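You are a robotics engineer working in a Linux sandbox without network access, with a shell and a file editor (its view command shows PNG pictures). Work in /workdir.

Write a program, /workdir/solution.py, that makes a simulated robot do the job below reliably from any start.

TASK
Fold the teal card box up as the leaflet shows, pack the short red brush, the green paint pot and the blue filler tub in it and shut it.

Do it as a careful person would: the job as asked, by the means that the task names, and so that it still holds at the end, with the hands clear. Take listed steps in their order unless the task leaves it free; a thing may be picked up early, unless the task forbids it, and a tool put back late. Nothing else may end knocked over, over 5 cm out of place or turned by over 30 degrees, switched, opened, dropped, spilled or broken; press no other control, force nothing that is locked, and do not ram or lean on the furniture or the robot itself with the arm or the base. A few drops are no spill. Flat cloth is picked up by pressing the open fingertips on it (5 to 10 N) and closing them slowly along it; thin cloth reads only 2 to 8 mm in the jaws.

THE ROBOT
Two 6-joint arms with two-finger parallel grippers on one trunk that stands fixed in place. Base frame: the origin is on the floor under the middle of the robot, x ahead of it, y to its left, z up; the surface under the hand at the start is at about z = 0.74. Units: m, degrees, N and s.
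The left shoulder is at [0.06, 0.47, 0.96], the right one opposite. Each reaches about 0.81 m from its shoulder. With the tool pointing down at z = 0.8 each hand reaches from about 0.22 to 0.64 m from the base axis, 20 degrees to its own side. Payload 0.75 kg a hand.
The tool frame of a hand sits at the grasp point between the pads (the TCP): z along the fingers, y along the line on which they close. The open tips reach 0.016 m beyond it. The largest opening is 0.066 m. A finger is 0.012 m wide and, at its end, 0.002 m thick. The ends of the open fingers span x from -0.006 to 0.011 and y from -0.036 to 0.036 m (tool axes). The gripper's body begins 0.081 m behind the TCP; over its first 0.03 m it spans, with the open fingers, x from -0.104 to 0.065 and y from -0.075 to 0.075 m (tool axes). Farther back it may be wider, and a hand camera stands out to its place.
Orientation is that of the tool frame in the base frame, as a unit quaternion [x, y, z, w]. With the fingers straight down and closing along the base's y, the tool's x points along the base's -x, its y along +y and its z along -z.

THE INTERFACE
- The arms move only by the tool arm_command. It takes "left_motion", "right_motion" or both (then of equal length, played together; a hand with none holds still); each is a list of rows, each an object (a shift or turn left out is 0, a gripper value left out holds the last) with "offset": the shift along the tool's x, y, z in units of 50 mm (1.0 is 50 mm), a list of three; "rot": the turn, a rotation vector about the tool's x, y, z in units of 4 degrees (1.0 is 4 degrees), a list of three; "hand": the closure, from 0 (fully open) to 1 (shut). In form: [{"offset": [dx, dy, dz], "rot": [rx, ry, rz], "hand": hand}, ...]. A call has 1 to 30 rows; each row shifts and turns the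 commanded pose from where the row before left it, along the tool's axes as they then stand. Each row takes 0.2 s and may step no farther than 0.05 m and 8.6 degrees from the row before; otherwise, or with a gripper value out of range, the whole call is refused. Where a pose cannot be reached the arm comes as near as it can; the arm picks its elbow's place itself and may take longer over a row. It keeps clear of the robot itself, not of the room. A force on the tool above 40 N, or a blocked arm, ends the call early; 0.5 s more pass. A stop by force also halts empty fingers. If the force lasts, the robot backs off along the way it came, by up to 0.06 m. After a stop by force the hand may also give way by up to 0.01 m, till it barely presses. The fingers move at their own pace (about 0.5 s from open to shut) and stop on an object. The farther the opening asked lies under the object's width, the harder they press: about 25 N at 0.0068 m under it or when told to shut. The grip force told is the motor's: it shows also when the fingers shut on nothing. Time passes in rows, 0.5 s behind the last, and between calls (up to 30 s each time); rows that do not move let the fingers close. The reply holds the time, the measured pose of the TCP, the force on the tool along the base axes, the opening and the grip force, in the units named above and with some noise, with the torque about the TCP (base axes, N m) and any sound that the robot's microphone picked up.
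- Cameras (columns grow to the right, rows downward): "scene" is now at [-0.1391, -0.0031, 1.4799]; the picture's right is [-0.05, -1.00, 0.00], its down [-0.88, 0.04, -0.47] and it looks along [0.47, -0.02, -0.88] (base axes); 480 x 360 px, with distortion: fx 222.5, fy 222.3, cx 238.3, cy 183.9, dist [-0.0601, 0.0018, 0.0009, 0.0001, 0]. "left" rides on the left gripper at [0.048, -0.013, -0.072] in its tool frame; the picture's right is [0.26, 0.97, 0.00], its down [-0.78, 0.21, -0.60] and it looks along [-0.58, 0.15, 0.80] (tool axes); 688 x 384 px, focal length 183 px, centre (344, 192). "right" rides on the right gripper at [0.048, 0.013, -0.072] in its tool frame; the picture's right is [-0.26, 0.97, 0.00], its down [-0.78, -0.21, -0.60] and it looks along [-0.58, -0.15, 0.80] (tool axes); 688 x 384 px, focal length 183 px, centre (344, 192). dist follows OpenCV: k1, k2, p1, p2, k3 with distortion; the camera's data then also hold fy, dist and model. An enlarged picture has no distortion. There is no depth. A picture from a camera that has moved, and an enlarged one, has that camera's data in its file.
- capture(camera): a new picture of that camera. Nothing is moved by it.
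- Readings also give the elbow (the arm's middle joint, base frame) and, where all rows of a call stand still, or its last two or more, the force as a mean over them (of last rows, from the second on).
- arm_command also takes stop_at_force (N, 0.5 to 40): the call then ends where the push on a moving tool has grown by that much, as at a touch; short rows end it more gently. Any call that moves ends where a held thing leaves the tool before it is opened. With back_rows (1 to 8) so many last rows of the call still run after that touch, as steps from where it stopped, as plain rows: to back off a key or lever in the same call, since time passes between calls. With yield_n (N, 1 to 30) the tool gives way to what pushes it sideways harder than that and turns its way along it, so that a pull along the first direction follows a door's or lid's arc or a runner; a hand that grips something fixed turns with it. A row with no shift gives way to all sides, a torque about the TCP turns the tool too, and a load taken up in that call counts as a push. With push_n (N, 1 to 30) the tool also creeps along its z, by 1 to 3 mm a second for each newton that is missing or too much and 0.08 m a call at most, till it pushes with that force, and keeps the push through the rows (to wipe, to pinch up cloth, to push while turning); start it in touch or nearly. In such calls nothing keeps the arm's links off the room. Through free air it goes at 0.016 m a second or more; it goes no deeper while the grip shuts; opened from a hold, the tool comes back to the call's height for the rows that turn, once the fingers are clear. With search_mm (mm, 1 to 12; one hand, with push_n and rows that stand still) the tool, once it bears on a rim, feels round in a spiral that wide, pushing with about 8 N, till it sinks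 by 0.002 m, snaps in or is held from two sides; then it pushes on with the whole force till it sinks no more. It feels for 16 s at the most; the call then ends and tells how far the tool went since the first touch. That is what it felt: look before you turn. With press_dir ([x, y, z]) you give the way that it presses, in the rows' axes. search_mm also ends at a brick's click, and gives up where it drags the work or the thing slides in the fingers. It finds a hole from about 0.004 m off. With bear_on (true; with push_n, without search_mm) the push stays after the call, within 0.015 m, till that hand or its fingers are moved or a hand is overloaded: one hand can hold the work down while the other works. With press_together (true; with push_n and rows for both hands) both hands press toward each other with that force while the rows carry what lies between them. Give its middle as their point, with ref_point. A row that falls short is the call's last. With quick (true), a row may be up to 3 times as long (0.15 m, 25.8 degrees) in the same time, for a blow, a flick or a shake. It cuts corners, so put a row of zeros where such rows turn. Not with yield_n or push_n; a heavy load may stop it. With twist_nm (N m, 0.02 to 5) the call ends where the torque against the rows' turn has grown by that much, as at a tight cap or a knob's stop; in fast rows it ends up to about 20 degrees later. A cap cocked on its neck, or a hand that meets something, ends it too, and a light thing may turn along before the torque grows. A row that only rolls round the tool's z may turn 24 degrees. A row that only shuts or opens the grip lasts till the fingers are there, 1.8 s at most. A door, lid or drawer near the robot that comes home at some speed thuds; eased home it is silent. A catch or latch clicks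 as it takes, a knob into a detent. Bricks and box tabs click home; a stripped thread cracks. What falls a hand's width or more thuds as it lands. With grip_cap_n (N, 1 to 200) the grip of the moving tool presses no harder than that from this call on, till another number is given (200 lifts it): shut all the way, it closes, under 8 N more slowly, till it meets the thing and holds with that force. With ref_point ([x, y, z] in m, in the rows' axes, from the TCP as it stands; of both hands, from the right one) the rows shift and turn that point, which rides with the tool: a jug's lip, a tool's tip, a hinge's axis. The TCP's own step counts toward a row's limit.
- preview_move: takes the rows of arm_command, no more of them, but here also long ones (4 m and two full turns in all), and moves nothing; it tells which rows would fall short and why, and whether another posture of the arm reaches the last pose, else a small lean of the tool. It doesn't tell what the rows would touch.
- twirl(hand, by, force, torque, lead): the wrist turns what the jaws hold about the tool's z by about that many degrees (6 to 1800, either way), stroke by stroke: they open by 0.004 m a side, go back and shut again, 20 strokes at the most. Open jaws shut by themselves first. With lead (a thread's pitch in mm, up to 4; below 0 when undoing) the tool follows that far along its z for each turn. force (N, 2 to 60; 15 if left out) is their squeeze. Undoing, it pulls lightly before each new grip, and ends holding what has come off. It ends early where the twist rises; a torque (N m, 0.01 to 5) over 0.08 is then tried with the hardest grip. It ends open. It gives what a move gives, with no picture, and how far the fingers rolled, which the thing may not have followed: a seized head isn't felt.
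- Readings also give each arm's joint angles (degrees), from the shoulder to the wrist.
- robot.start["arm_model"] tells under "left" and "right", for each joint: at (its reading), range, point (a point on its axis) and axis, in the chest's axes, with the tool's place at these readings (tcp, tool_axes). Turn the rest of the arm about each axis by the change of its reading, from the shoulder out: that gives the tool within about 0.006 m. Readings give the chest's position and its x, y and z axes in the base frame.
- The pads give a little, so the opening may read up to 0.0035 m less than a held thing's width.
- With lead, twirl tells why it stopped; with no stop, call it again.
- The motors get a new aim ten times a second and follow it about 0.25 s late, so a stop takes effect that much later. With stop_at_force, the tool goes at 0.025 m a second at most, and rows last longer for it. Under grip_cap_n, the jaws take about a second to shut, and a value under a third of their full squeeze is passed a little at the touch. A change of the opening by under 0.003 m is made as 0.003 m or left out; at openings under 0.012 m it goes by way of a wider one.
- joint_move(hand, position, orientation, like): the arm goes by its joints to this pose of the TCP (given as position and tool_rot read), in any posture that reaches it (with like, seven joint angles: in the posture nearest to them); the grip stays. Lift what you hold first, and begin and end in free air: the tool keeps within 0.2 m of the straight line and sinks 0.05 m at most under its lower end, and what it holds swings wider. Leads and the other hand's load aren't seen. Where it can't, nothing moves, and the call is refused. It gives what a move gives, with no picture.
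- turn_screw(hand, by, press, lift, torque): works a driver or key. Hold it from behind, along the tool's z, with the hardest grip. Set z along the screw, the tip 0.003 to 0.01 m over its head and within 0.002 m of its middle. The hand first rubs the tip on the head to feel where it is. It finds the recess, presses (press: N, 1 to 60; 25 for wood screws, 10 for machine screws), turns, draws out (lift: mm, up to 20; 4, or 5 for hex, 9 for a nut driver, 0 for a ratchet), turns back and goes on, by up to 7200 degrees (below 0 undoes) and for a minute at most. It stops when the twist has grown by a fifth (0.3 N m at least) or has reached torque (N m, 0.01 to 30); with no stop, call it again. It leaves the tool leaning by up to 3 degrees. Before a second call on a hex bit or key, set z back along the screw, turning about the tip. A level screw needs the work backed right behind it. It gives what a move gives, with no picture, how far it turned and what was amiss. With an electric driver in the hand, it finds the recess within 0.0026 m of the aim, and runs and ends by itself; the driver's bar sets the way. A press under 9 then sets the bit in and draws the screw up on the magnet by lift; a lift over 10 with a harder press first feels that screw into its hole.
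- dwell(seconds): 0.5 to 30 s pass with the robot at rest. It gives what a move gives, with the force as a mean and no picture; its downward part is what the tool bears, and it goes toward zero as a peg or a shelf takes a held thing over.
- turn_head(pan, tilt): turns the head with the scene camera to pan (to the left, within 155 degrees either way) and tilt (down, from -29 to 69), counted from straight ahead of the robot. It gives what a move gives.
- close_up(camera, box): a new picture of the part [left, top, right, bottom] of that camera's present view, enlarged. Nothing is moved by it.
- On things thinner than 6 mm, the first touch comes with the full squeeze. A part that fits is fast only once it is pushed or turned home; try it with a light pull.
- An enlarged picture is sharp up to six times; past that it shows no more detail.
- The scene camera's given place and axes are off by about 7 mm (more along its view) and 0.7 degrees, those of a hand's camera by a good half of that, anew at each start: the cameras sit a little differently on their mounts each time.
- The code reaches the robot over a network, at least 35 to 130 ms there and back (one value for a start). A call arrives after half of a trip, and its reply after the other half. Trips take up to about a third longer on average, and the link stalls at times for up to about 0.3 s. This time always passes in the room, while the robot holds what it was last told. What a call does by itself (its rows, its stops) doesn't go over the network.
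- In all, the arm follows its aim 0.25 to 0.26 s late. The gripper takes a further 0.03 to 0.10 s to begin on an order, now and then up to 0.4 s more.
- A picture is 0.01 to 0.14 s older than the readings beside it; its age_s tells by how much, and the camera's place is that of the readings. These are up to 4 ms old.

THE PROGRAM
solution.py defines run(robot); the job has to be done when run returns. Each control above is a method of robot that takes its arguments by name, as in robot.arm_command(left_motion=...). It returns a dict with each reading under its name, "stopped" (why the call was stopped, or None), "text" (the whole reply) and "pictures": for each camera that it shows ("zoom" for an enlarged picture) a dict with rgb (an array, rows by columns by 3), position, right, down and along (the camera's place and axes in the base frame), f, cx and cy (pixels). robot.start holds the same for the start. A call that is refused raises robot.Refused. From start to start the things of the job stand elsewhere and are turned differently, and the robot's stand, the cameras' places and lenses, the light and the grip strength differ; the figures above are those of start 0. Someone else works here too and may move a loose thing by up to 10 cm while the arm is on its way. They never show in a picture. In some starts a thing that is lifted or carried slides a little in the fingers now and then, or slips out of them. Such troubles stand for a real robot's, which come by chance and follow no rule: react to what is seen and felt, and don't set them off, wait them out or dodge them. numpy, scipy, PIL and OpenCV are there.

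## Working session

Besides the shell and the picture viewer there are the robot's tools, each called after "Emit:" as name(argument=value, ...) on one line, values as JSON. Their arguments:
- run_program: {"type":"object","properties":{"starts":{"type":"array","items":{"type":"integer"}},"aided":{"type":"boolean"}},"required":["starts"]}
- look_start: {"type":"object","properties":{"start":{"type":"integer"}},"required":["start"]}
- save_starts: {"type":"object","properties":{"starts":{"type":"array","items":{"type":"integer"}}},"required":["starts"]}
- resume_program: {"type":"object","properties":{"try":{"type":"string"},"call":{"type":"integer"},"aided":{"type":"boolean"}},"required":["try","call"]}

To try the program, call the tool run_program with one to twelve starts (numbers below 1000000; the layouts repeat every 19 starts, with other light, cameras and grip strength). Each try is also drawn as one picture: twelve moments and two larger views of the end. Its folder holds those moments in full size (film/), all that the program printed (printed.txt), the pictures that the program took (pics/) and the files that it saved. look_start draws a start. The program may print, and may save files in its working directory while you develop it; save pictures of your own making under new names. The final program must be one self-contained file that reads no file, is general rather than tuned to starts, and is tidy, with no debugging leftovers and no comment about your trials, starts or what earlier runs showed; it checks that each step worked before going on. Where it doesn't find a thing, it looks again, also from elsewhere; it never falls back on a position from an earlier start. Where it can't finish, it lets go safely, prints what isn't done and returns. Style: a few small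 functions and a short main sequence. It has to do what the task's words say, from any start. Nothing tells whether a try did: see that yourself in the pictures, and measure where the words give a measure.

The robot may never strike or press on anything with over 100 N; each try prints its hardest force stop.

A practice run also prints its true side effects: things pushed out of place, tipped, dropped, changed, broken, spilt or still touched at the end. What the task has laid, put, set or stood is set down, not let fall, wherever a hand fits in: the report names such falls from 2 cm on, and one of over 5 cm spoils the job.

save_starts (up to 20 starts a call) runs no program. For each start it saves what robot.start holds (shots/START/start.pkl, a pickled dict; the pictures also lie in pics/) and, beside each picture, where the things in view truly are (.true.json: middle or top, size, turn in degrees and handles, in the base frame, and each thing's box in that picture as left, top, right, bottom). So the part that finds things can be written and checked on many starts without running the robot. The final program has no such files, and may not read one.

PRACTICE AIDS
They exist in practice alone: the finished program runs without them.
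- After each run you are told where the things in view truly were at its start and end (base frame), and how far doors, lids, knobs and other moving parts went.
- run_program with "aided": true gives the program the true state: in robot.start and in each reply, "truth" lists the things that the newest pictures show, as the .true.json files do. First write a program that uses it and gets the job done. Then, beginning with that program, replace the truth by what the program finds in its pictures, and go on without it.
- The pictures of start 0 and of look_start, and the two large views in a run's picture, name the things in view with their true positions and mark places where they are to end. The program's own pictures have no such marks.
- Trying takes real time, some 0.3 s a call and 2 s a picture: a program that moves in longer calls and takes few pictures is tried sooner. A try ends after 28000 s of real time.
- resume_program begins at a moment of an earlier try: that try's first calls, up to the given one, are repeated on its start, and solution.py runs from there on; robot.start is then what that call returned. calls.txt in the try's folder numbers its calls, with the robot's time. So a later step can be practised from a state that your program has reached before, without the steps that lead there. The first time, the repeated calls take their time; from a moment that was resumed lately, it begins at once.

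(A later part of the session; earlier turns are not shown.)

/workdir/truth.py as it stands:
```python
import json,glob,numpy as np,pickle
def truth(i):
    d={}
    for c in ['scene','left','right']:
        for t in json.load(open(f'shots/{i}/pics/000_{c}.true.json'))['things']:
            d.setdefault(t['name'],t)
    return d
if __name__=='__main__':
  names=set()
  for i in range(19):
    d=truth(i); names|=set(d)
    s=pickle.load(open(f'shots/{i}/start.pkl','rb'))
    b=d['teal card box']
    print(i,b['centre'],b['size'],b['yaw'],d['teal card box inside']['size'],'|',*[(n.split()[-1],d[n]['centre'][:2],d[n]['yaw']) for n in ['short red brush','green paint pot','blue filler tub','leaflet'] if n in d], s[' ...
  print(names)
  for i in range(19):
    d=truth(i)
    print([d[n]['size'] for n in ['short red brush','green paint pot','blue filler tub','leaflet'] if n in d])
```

View /workdir/pics/leaf.png

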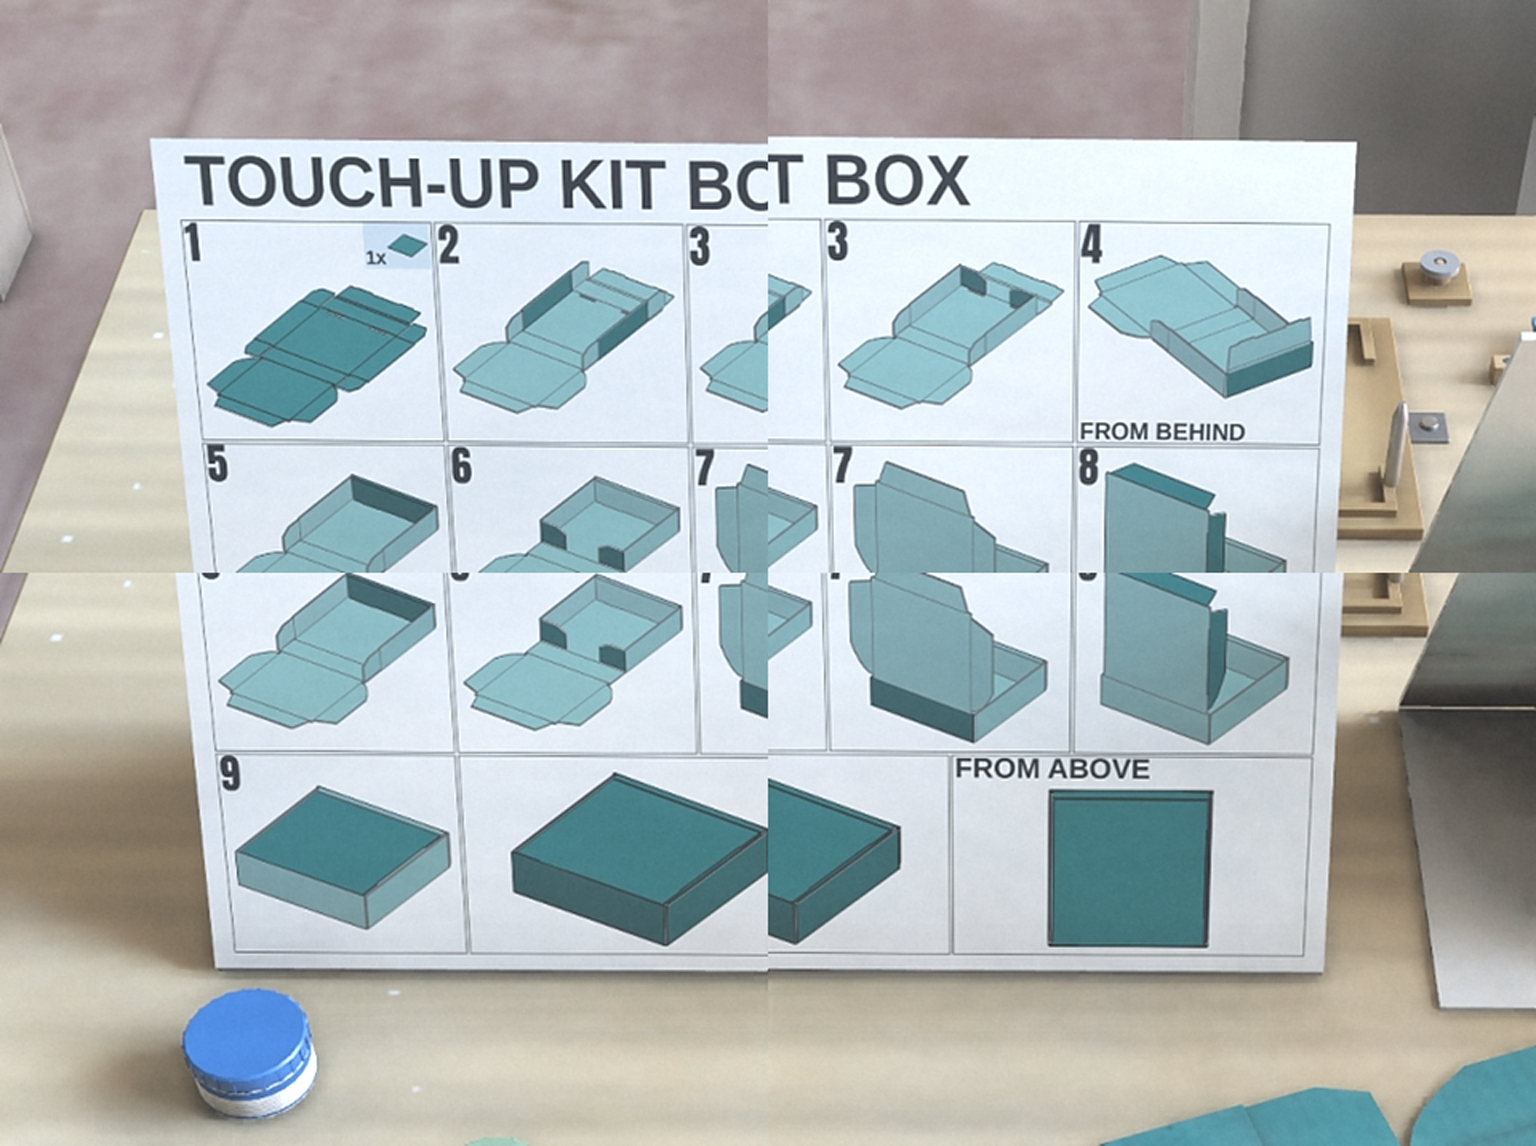

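View /workdir/pics/leaf2.png

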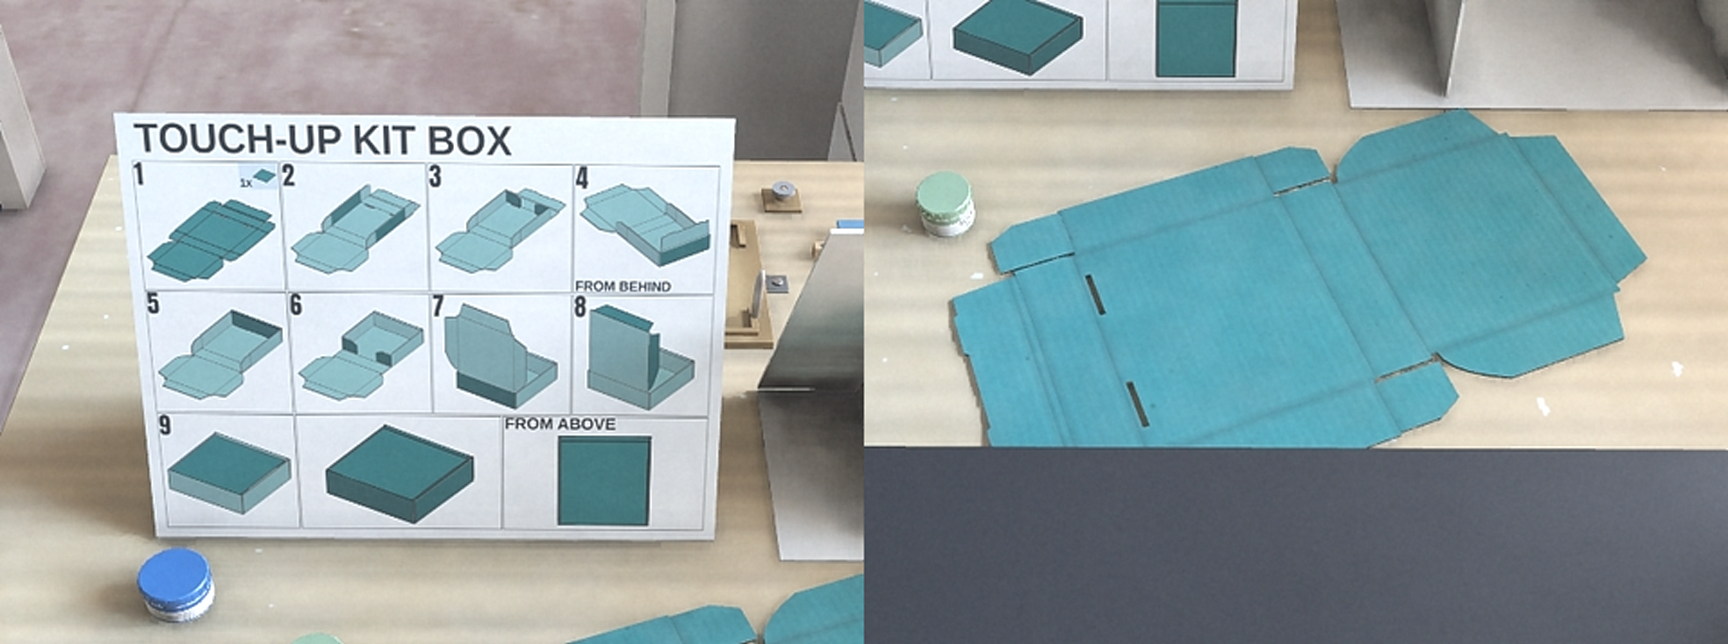

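```bash
cd /workdir; cat > geo.py <<'E'
from truth import *
from collections import defaultdict
acc=defaultdict(list)
for i in range(19):
    d=truth(i); b=d['teal card box']; c=np.array(b['centre']); a=np.radians(b['yaw']+180)
    # refine yaw from front/back pivots
    P=[(d[n]['centre']) for n in ['teal card box inner wall','teal card box lid','teal card box back wall','teal card box wall top'] if n in d]
    vs=[(np.array(p)-c)[:2] for p in P]; v=sum(x*np.sign(x@[-np.sin(a),np.cos(a)])*np.linalg.norm(x) for x in vs); a=np.arctan2(-v[0],v[1])
    R=np.array([[np.cos(a),-np.sin(a),0],[np.sin(a),np.cos(a),0],[0,0,1]])
    for n,t in d.items():
        if n.startswith('teal card box '):
            for k in ['centre','pivot','top']:
                if k in t: acc[n[14:],k].append(R.T@(np.array(t[k])-[c[0],c[1],0.74]))
            if 'handles' in t: acc[n[14:],'handle'].append(R.T@(np.array(t['handles'][0])-[c[0],c[1],0.74]))
            if 'axis' in t: acc[n[14:],'axis'].append(R.T@np.array(t['axis'])/1000)
for k in sorted(acc): print(k,len(acc[k]),np.round(np.mean(acc[k],0)*1000,1))
E
python3 geo.py
cat > solution.py <<'E'
import numpy as np
from scipy.spatial.transform import Rotation as Ro
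def zoom(robot,p,X,w):
    d=np.array(X)-p['position']
    x,y=d@p['right']/(d@p['along']),d@p['down']/(d@p['along'])
    k=1+p['dist'][0]*(x*x+y*y)
    u,v=p['cx']+p['f']*x*k,p['cy']+p['f']*y*k
    return robot.close_up(camera='scene',box=[int(u-w),int(v-w*.75),int(u+w),int(v+w*.75)])
def run(robot):
    robot.joint_move(hand='left',position=[0.3,0.45,1.05],orientation=[0,1,0,0])
    robot.joint_move(hand='right',position=[0.3,-0.45,1.05],orientation=[0,1,0,0])
    robot.turn_head(pan=0,tilt=55)
    r=robot.capture(camera='scene'); p=r['pictures']['scene']
    import json
    print(json.dumps(r['truth']))
    t={x['name']:x for x in r['truth']} if isinstance(r['truth'],list) else None
    c=np.array([0.42,-0.146,0.74])
    for dy in (0.11,-0.06,-0.24):
        for dx in (-0.06,0.06):
            zoom(robot,p,c+[dx,dy,0],34)
    robot.turn_head(pan=0,tilt=45)
    p=robot.capture(camera='scene')['pictures']['scene']
    al=p['along']; up=-p['down']; rt=p['right']
    X=p['position']+0.45*al
    # right hand pointing to +y (left), different rolls
    for roll in (0,90):
        z=np.array([0,1,0.]); x=-al if roll==0 else up; x=x-z*(x@z); x/=np.linalg.norm(x)
        R=np.array([x,np.cross(z,x),z]).T
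        try:
            r=robot.joint_move(hand='right',position=list(X+[0.1,0.05,0]),orientation=list(Ro.from_matrix(R).as_quat()))
        except robot.Refused as e:
            print(e); continue
        print(r['right_position'],r['right_tool_rot'])
        zoom(robot,p,np.array(r['right_position'])-0.11*z,85)
        zoom(robot,p,np.array(r['right_position'])-0.035*z,40)
        r=robot.arm_command(right_motion=[{'hand':1},{'hand':1},{}])
        print(r['pictures'].keys(), r['right_position'],r['right_tool_rot'],r['right_finger_gap'])
        zoom(robot,p,np.array(r['right_position'])-0.035*z,40)
        robot.capture(camera='right')
        r=robot.arm_command(right_motion=[{'hand':0},{'hand':0},{}])
E
```

```text
('back wall', 'axis') 19 [-1. -0.  0.]
('back wall', 'centre') 19 [  -0.  -109.1    1. ]
('back wall', 'pivot') 19 [ -0.1 -86.5   1. ]
('front wall', 'axis') 19 [1. 0. 0.]
('front wall', 'centre') 19 [1.000e-01 1.095e+02 1.100e+00]
('front wall', 'pivot') 19 [ 0.  86.7  1. ]
('inner wall', 'axis') 18 [1. 0. 0.]
('inner wall', 'centre') 18 [ -0.  160.7   1.1]
('inner wall', 'handle') 18 [-1.00e-01  1.75e+02  1.10e+00]
('inner wall', 'pivot') 18 [  0.  138.5   1.1]
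('inside', 'top') 19 [ 0.2 -1.4  3. ]
('left back ear', 'axis') 18 [-1. -0.  0.]
('left back ear', 'centre') 18 [ 108.9 -108.5    1.1]
('left back ear', 'handle') 18 [  99.8 -127.4    1.1]
('left back ear', 'pivot') 18 [109.8 -83.    1. ]
('left front ear', 'axis') 15 [1. 0. 0.]
('left front ear', 'centre') 15 [109.1 111.9   1.1]
('left front ear', 'handle') 15 [ 99.8 134.1   1.1]
('left front ear', 'pivot') 15 [109.8  83.3   1.1]
('left lid wing', 'axis') 4 [ 0. -1.  0.]
('left lid wing', 'centre') 4 [  99.7 -216.1    1. ]
('left lid wing', 'handle') 4 [ 111.2 -226.5    1. ]
('left lid wing', 'pivot') 4 [  81.9 -213.2    1. ]
('left side', 'axis') 19 [ 0. -1.  0.]
('left side', 'centre') 19 [1.091e+02 1.000e-01 1.000e+00]
('left side', 'pivot') 19 [86.5  0.1  1. ]
('lid', 'axis') 9 [-1. -0.  0.]
('lid', 'centre') 9 [  -0. -213.    1.]
('lid', 'pivot') 9 [ 1.000e-01 -1.314e+02  1.000e+00]
('right back ear', 'axis') 16 [-1. -0.  0.]
('right back ear', 'centre') 16 [-109.  -108.4    1. ]
('right back ear', 'handle') 16 [-104.7 -127.6    1. ]
('right back ear', 'pivot') 16 [-109.8  -83.1    1. ]
('right front ear', 'axis') 17 [1. 0. 0.]
('right front ear', 'centre') 17 [-108.9  112.     1.1]
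('right front ear', 'handle') 17 [-104.8  134.2    1.1]
('right front ear', 'pivot') 17 [-109.8   83.4    1. ]
('right lid wing', 'axis') 7 [-0.  1.  0.]
('right lid wing', 'centre') 7 [ -99.4 -216.3    1. ]
('right lid wing', 'handle') 7 [-111.  -226.4    1. ]
('right lid wing', 'pivot') 7 [ -81.9 -213.3    1. ]
('right side', 'axis') 18 [-0.  1.  0.]
('right side', 'centre') 18 [-109.1    0.3    1. ]
('right side', 'pivot') 18 [-86.5   0.2   1. ]
('wall top', 'axis') 19 [1. 0. 0.]
('wall top', 'centre') 19 [ -0.  135.3   1.1]
('wall top', 'pivot') 19 [  0.  131.8   1.1]
```

Emit:
run_program(starts=[14], aided=true)

```text
start 14: the program ran to its end; ended at 20 s after 26 calls; force stops 0; side effects: none; picture: runs/003_start14/film.png
truly, at the start (base frame, m): teal card box middle [0.42, -0.146, 0.741], turned 179.0 degrees; short red brush middle [0.347, 0.243, 0.748], turned 152.0 degrees; teal card box inside top [0.42, -0.148, 0.743], turned 179.0 degrees; green paint pot middle [0.54, 0.153, 0.757], turned 14.0 degrees; blue filler tub middle [0.32, 0.125, 0.754], turned -90.0 degrees; teal card box right side middle [0.311, -0.144, 0.741], turned to 0.0 degrees (shut 90.0, open 0.0); teal card box right front ear middle [0.313, -0.033, 0.741], turned to -0.0 degrees (shut 90.0, open 0.0); teal card box front wall middle [0.422, -0.037, 0.741], turned to -0.0 degrees (shut 90.0, open 0.0); teal card box right back ear middle [0.309, -0.253, 0.741], turned to 0.0 degrees (shut 90.0, open 0.0); teal card box wall top middle [0.422, -0.011, 0.741], turned to -0.0 degrees (shut 90.0, open 0.0); teal card box back wall middle [0.418, -0.255, 0.741], turned to -0.0 degrees (shut 90.0, open 0.0); teal card box inner wall middle [0.422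, 0.014, 0.741], turned to 0.0 degrees (shut 90.0, open 0.0); teal card box left side middle [0.529, -0.148, 0.741], turned to 0.0 degrees (shut 90.0, open 0.0); teal card box left front ear middle [0.531, -0.036, 0.741], turned to -0.0 degrees (shut 90.0, open 0.0); teal card box left back ear middle [0.527, -0.257, 0.741], turned to 0.0 degrees (shut 90.0, open 0.0); teal card box right lid wing middle [0.317, -0.361, 0.741], turned to 0.0 degrees (shut 90.0, open 0.0)
truly, at the end (base frame, m): teal card box middle [0.42, -0.146, 0.741], turned 179.0 degrees; short red brush middle [0.347, 0.243, 0.748], turned 152.0 degrees; teal card box inside top [0.42, -0.148, 0.743], turned 179.0 degrees; green paint pot middle [0.54, 0.153, 0.757], turned 14.0 degrees; blue filler tub middle [0.32, 0.125, 0.754], turned -90.0 degrees; teal card box right front ear middle [0.313, -0.033, 0.741], turned to -0.0 degrees (shut 90.0, open 0.0)
truly, parts that move: teal card box right side turns from 90 (shut) to 0 (open) degrees: 0 at the start, 0 to 0 on the way, 0 at the end; teal card box right front ear turns from 90 (shut) to 0 (open) degrees: -0 at the start, -0 to -0 on the way, -0 at the end; teal card box front wall turns from 90 (shut) to 0 (open) degrees: -0 at the start, -0 to -0 on the way, -0 at the end; teal card box right back ear turns from 90 (shut) to 0 (open) degrees: 0 at the start, 0 to 0 on the way, 0 at the end; teal card box wall top turns from 90 (shut) to 0 (open) degrees: -0 at the start, -0 to -0 on the way, -0 at the end; teal card box back wall turns from 90 (shut) to 0 (open) degrees: -0 at the start, -0 to -0 on the way, -0 at the end; teal card box inner wall turns from 90 (shut) to 0 (open) degrees: 0 at the start, 0 to 0 on the way, 0 at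 the end; teal card box left side turns from 90 (shut) to 0 (open) degrees: 0 at the start, 0 to 0 on the way, 0 at the end
[0.74, 0.743]}, {"name": "short red brush", "centre": [0.347, 0.243, 0.748], "size": [0.119, 0.024, 0.017], "yaw": 152.0, "tilt": 0, "foot_top_z": [0.74, 0.757]}, {"name": "teal card box inside", "top": [0.42, -0.148, 0.743], "size": [0.146, 0.136], "yaw": 179.0}, {"name": "green paint pot", "centre": [0.54, 0.153, 0.757], "size": [0.042, 0.042, 0.034], "yaw": 14.0, "tilt": 0, "foot_top_z": [0.74, 0.774]}, {"name": "blue filler tub", "centre": [0.32, 0.125, 0.754], "size": [0.05, 0.05, 0.028], "yaw": -90.0, "tilt": 0, "foot_top_z": [0.74, 0.768]}, {"name": "teal card box right lid wing", "centre": [0.317, -0.361, 0.741], "handles": [[0.305, -0.371, 0.741]], "moves": "turns", "axis": [0.02, 1.0, 0.0], "pivot": [0.334, -0.358, 0.741], "now": 0.0, "shut_open": [90.0, 0.0]}, {"name": "teal card box lid flap", "centre": [0.414, -0.459, 0.741], "handles": [[0.414, -0.47, 0.741]], "moves": "turns", "axis": [-1.0, 0.02, 0.0], "pivot": [0.415, -0.441, 0.741], "now": 0.0, "shut_open": [90.0, 0.0]}, {"name": "teal card box lid", "centre": [0.416, -0.359, 0.741], "moves": "turns", "axis": [-1.0, 0.02, 0.0], "pivot": [0.417, -0.278, 0.741], "now": 0.0, "shut_open": [90.0, 0.0]}, {"name": "teal card box right back ear", "centre": [0.309, -0.253, 0.741], "handles": [[0.313, -0.272, 0.741]], "moves": "turns", "axis": [-1.0, 0.02, 0.0], "pivot": [0.309, -0.227, 0.741], "now": 0.0, "shut_open": [90.0, 0.0]}, {"name": "teal card box back wall", "centre": [0.418, -0.255, 0.741], "moves": "turns", "axis": [-1.0, 0.02, 0.0], "pivot": [0.418, -0.233, 0.741], "now": -0.0, "shut_open": [90.0, 0.0]}, {"name": "teal card box left lid wing", "centre": [0.515, -0.364, 0.741], "handles":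 [[0.527, -0.374, 0.741]], "moves": "turns", "axis": [-0.02, -1.0, 0.0], "pivot": [0.498, -0.361, 0.741], "now": 0.0, "shut_open": [90.0, 0.0]}, {"name": "teal card box left back ear", "centre": [0.527, -0.257, 0.741], "handles": [[0.517, -0.276, 0.741]], "moves": "turns", "axis": [-1.0, 0.02, 0.0], "pivot": [0.528, -0.231, 0.741], "now": 0.0, "shut_open": [90.0, 0.0]}, {"name": "teal card box right side", "centre": [0.311, -0.144, 0.741], "moves": "turns", "axis": [0.02, 1.0, 0.0], "pivot": [0.333, -0.145, 0.741], "now": 0.0, "shut_open": [90.0, 0.0]}]
[0.2999, 0.0489, 1.1711] [0.275, 0.662, 0.644, -0.267]
dict_keys([]) [0.3007, 0.0496, 1.1716] [0.279, 0.66, 0.644, -0.268] 0.0
[0.3009, 0.0499, 1.1725] [0.663, 0.27, 0.267, -0.646]
dict_keys([]) [0.2999, 0.0502, 1.1718] [0.663, 0.269, 0.263, -0.647] 0.0
```

```bash
cd /workdir; ls runs/003_start14/pics/*.png; cat > mont.py <<'E'
import sys,cv2,numpy as np,glob,os
def mont(files,cols,out,scale=1.0):
    ims=[cv2.imread(f) for f in files]
    h=max(i.shape[0] for i in ims); w=max(i.shape[1] for i in ims)
    T=[]
    for f,i in zip(files,ims):
        t=np.zeros((h,w,3),np.uint8); t[:i.shape[0],:i.shape[1]]=i
        t=cv2.resize(t,None,fx=scale,fy=scale,interpolation=cv2.INTER_CUBIC if scale>1 else cv2.INTER_AREA)
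        cv2.putText(t,os.path.basename(f)[:-4],(4,16),0,0.5,(0,0,0),3);cv2.putText(t,os.path.basename(f)[:-4],(4,16),0,0.5,(0,255,255),1); T.append(t)
    while len(T)%cols: T.append(T[0]*0)
    cv2.imwrite(out,np.vstack([np.hstack(T[i:i+cols]) for i in range(0,len(T),cols)]))
if __name__=='__main__':
    # mont.py run cols scale patterns...
    run=sorted(glob.glob(f'runs/{sys.argv[1]}*'))[-1] if sys.argv[1]!='last' else sorted(glob.glob('runs/*'),key=os.path.getmtime)[-1]
    fs=[]
    for p in sys.argv[4:]: fs+=sorted(glob.glob(f'{run}/pics/{p}*.png'))
    mont(fs,int(sys.argv[2]),'pics/m.png',float(sys.argv[3])); print(run,len(fs))
E
python3 mont.py 003 3 1 014 015 017 021 022 024
```

```text
runs/003_start14/pics/000_left.png
runs/003_start14/pics/000_right.png
runs/003_start14/pics/000_scene.png
runs/003_start14/pics/004_scene.png
runs/003_start14/pics/005_zoom.png
runs/003_start14/pics/006_zoom.png
runs/003_start14/pics/007_zoom.png
runs/003_start14/pics/008_zoom.png
runs/003_start14/pics/009_zoom.png
runs/003_start14/pics/010_zoom.png
runs/003_start14/pics/012_scene.png
runs/003_start14/pics/014_zoom.png
runs/003_start14/pics/015_zoom.png
runs/003_start14/pics/017_zoom.png
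runs/003_start14/pics/018_right.png
runs/003_start14/pics/022_zoom.png
runs/003_start14/pics/023_zoom.png
runs/003_start14/pics/025_zoom.png
runs/003_start14/pics/026_right.png
runs/003_start14 4
```

View /workdir/pics/m.png

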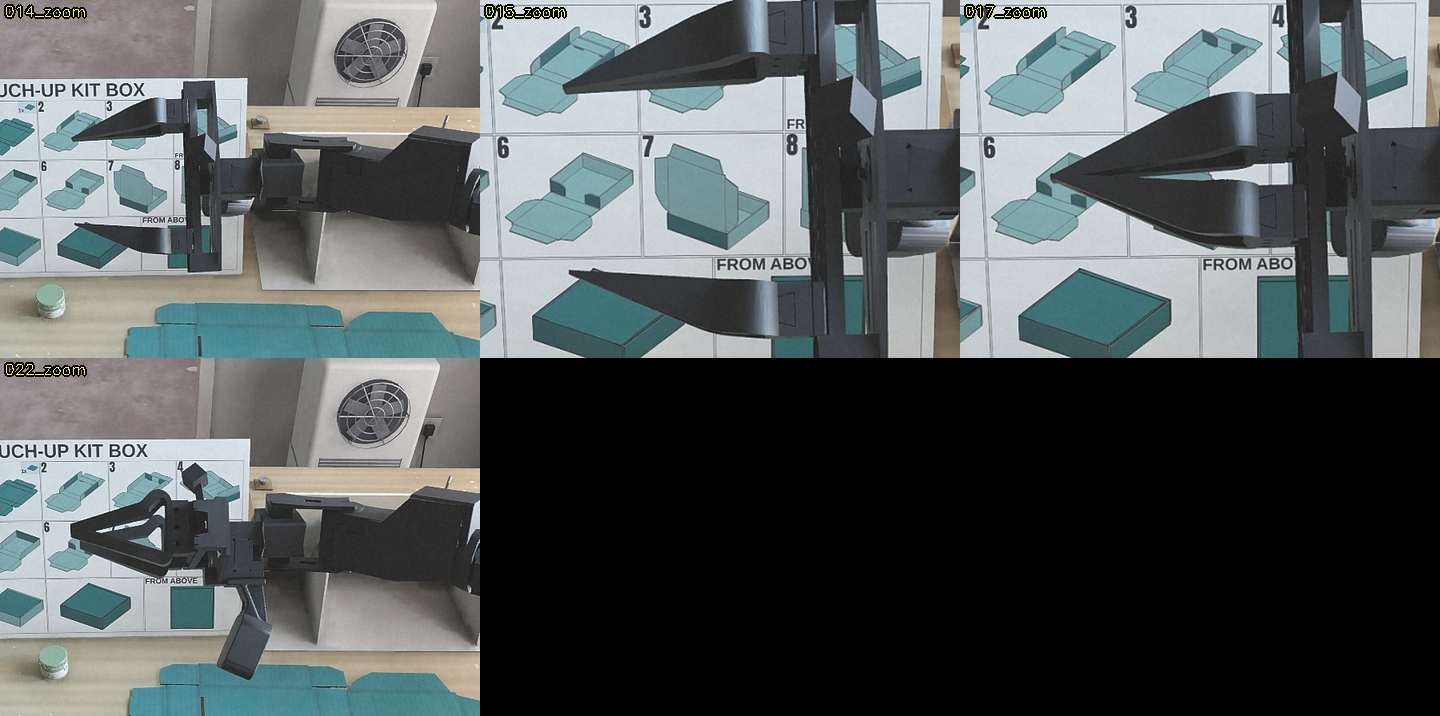

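```bash
cd /workdir; python3 mont.py 003 2 1.3 023 025 018 026; cat > rect.py <<'E'
import cv2,numpy as np,json,glob
def load(f):
    c=json.load(open(f[:-4]+'.json')); c={k:(np.array(v) if isinstance(v,list) else v) for k,v in c.items()}; c['rgb']=cv2.imread(f)[:,:,::-1].copy(); return c
def proj(c,X):
    d=X-c['position']; z=d@c['along']; return np.stack([c['cx']+c['f']*(d@c['right'])/z,c['cy']+c['f']*(d@c['down'])/z],-1)
if __name__=='__main__':
  a=np.radians(-1.0); R=np.array([[np.cos(a),-np.sin(a),0],[np.sin(a),np.cos(a),0],[0,0,1]])
  s=2.8
  v,u=np.meshgrid(np.arange(200,-350,-1/s),np.arange(150,-150,-1/s))
  X=np.stack([u,v,u*0+2],-1)/1000@R.T+[0.42,-0.146,0.74]
  out=np.zeros(u.shape+(3,)); W=np.zeros(u.shape)+1e-6
  for n in range(5,11):
    c=load(f'runs/003_start14/pics/{n:03d}_zoom.png'); p=proj(c,X).astype(np.float32)
    w=np.clip(np.minimum(np.minimum(p[...,0],479-p[...,0]),np.minimum(p[...,1],357-p[...,1])),0,None)
    out+=cv2.remap(c['rgb'],p[...,0]-.5,p[...,1]-.5,cv2.INTER_CUBIC)*w[...,None]; W+=w
  out=(out/W[...,None]).astype(np.uint8)[:,:,::-1].copy()
  cv2.imwrite('pics/rect_raw.png',out)
  for t in range(-350,201,50):
    x=int((200-t)*s); cv2.line(out,(x,0),(x,12),(0,0,255)); cv2.putText(out,str(t),(x+2,24),0,0.4,(0,0,255))
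  for t in range(-150,151,50):
    y=int((150-t)*s); cv2.line(out,(0,y),(12,y),(0,0,255)); cv2.putText(out,str(t),(14,y),0,0.4,(0,0,255))
  cv2.imwrite('pics/rect.png',out)
E
python3 rect.py
```

```text
runs/003_start14 4
```

View /workdir/pics/m.png

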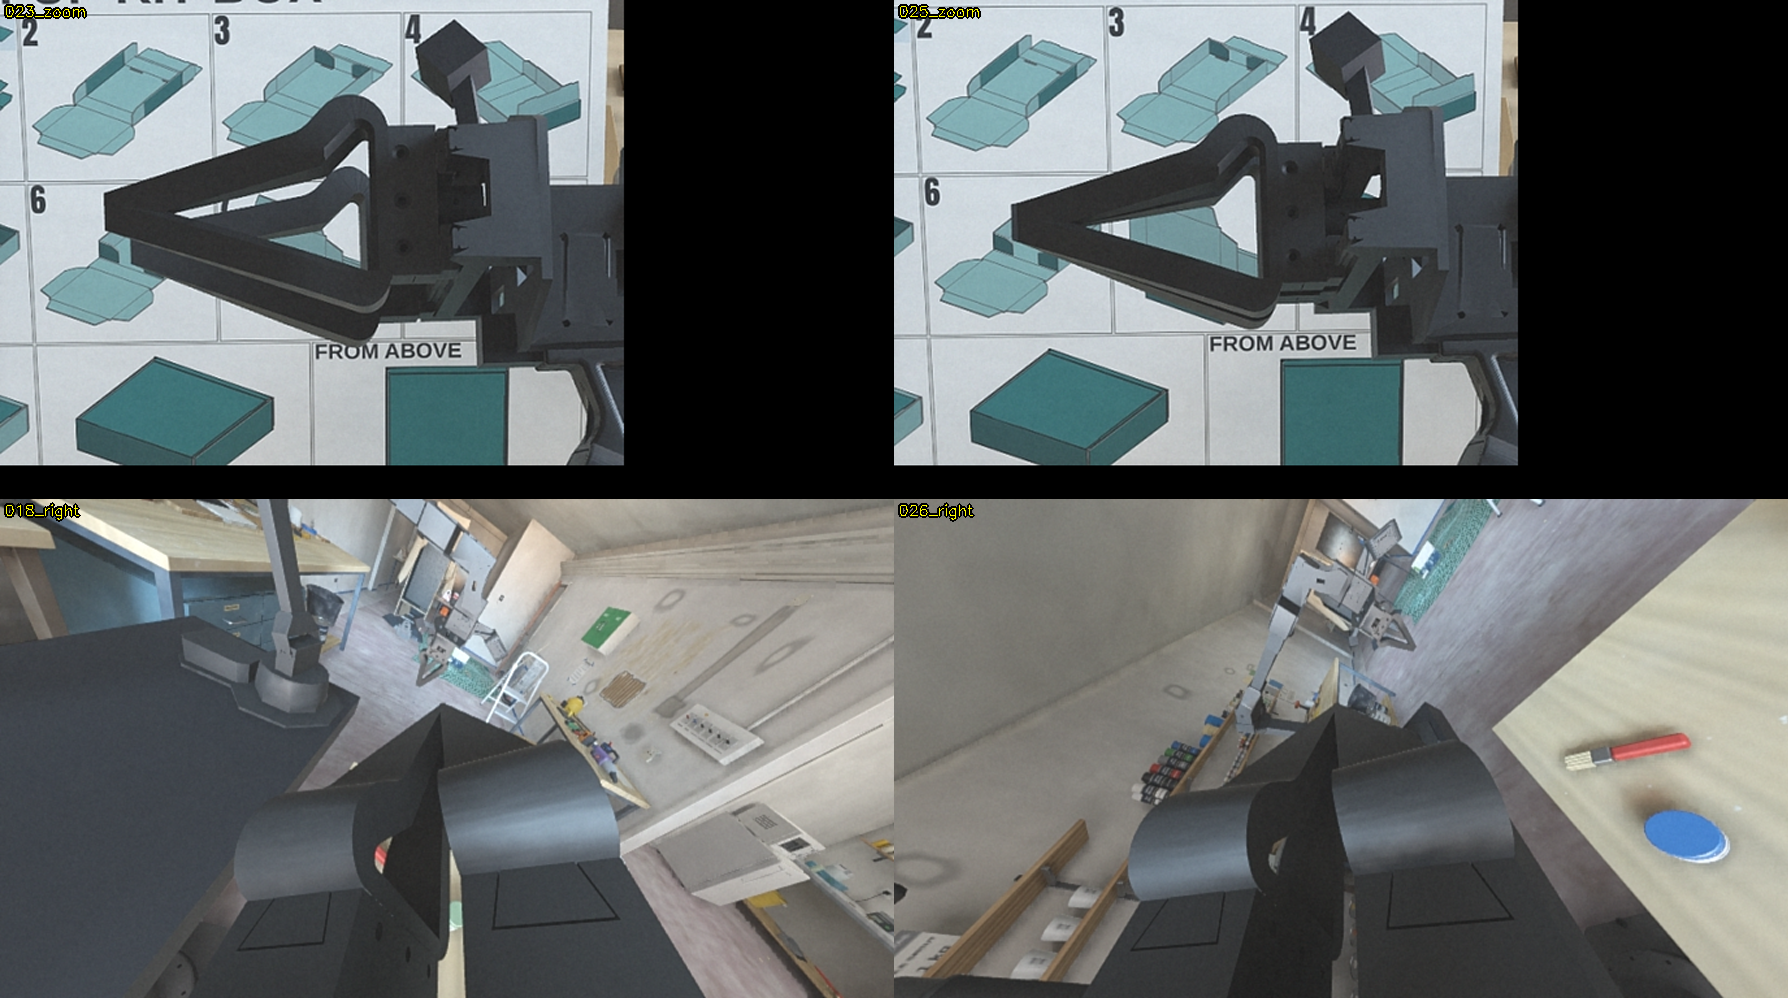

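View /workdir/pics/rect.png

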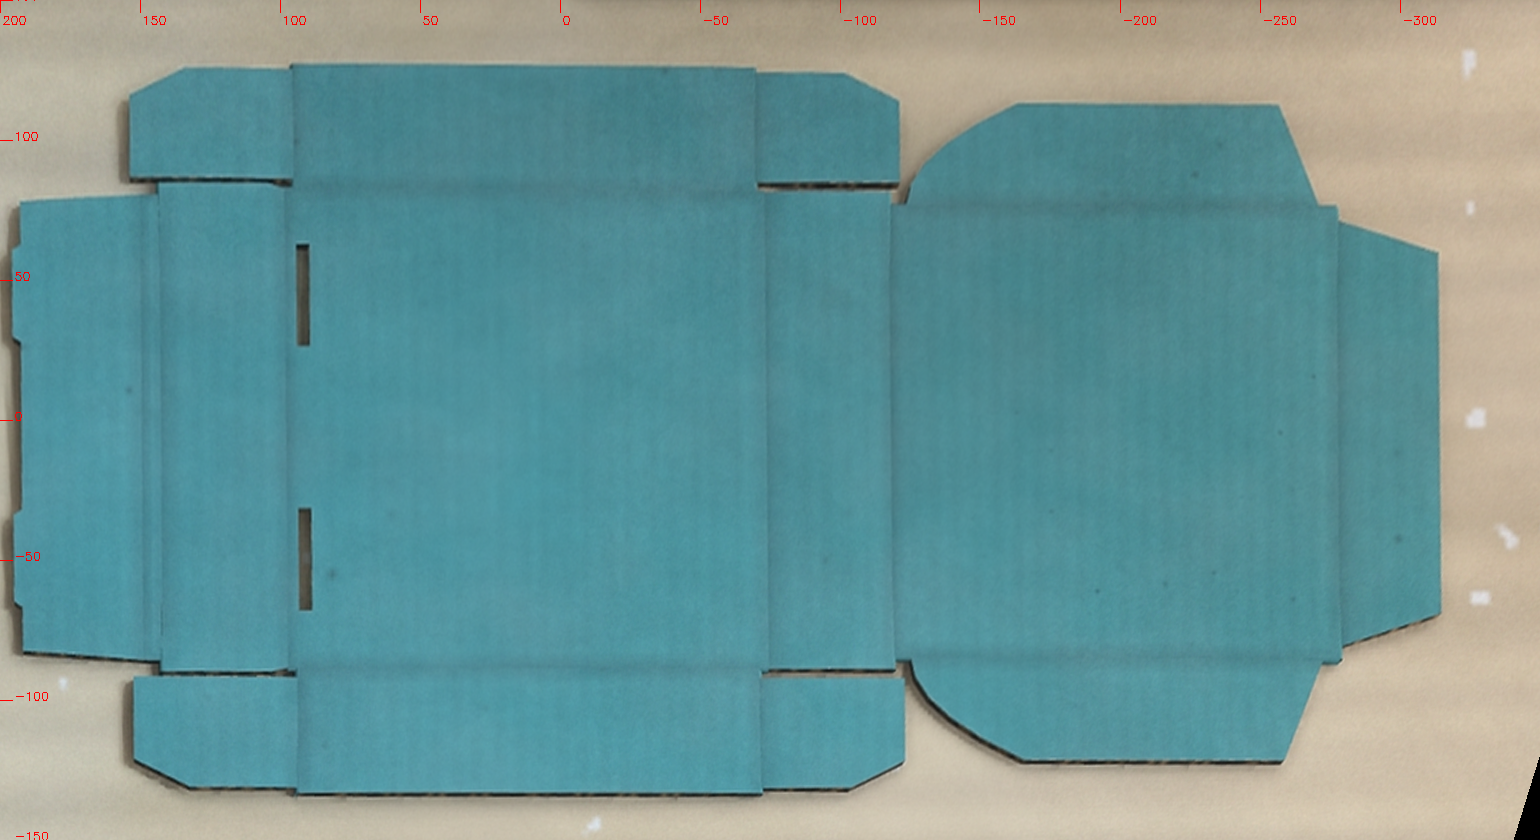

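```bash
cd /workdir; mkdir -p exp; cat > exp/e1.py <<'E'
import numpy as np, pickle, time
from scipy.spatial.transform import Rotation as Ro
LOG=[]
def strip(r):
    d={k:v for k,v in r.items() if k not in('pictures','text')}
    d['pictures']={c:{a:b for a,b in p.items() if a!='rgb'} for c,p in r['pictures'].items()}
    return d
R0=np.diag([-1.,1,-1])
def run(robot):
    T={t['name']:t for t in robot.start['truth']}
    c=np.array(T['teal card box']['centre'])
    rng=np.random.default_rng(1)
    n=[0]
    def call(f,**k):
        r=getattr(robot,f)(**k); n[0]+=1; LOG.append((n[0],f,k,strip(r))); return r
    LOG.append((0,'start',{},strip(robot.start)))
    park={'left':[0.3,0.42,1.0],'right':[0.3,-0.48,1.0]}
    for h in park: call('joint_move',hand=h,position=park[h],orientation=[0,1,0,0])
    call('turn_head',pan=0,tilt=58)
    call('capture',camera='scene')
    for h in park:
        p=np.array(park[h]); R=R0.copy()
        for i in range(22):
            tgt=c+[rng.uniform(-.09,.03),rng.uniform(-.1,.1)+(0.03 if h=='left' else -0.08),rng.uniform(.07,.14)]
            Rt=Ro.from_rotvec(np.radians([rng.uniform(-25,25),rng.uniform(-15,25),0])).as_matrix()@Ro.from_rotvec([0,0,np.radians(rng.uniform(-100,100))]).as_matrix()@R0
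            rv=Ro.from_matrix(R.T@Rt).as_rotvec()
            N=int(max(np.linalg.norm(tgt-p)/0.03,np.degrees(np.linalg.norm(rv))/8,2))+1
            rows=[]; d=(tgt-p)/N
            for k in range(N):
                rows.append({'offset':list(R.T@d/0.05),'rot':list(np.degrees(rv)/N/4)})
                R=R@Ro.from_rotvec(rv/N).as_matrix(); p=p+d
            r=call('arm_command',**{h+'_motion':rows})
            e=Ro.from_matrix(R.T@Ro.from_quat(r[h+'_tool_rot']).as_matrix()).as_rotvec()
            print(h,i,N,np.round((np.array(r[h+'_position'])-p)*1000,1),np.round(np.degrees(e),1),r['stopped'])
            r=call('capture',camera=h)
        call('joint_move',hand=h,position=park[h],orientation=[0,1,0,0])
    pickle.dump(LOG,open('log.pkl','wb'))
E
cp exp/e1.py solution.py
```

```text
(no output)
```

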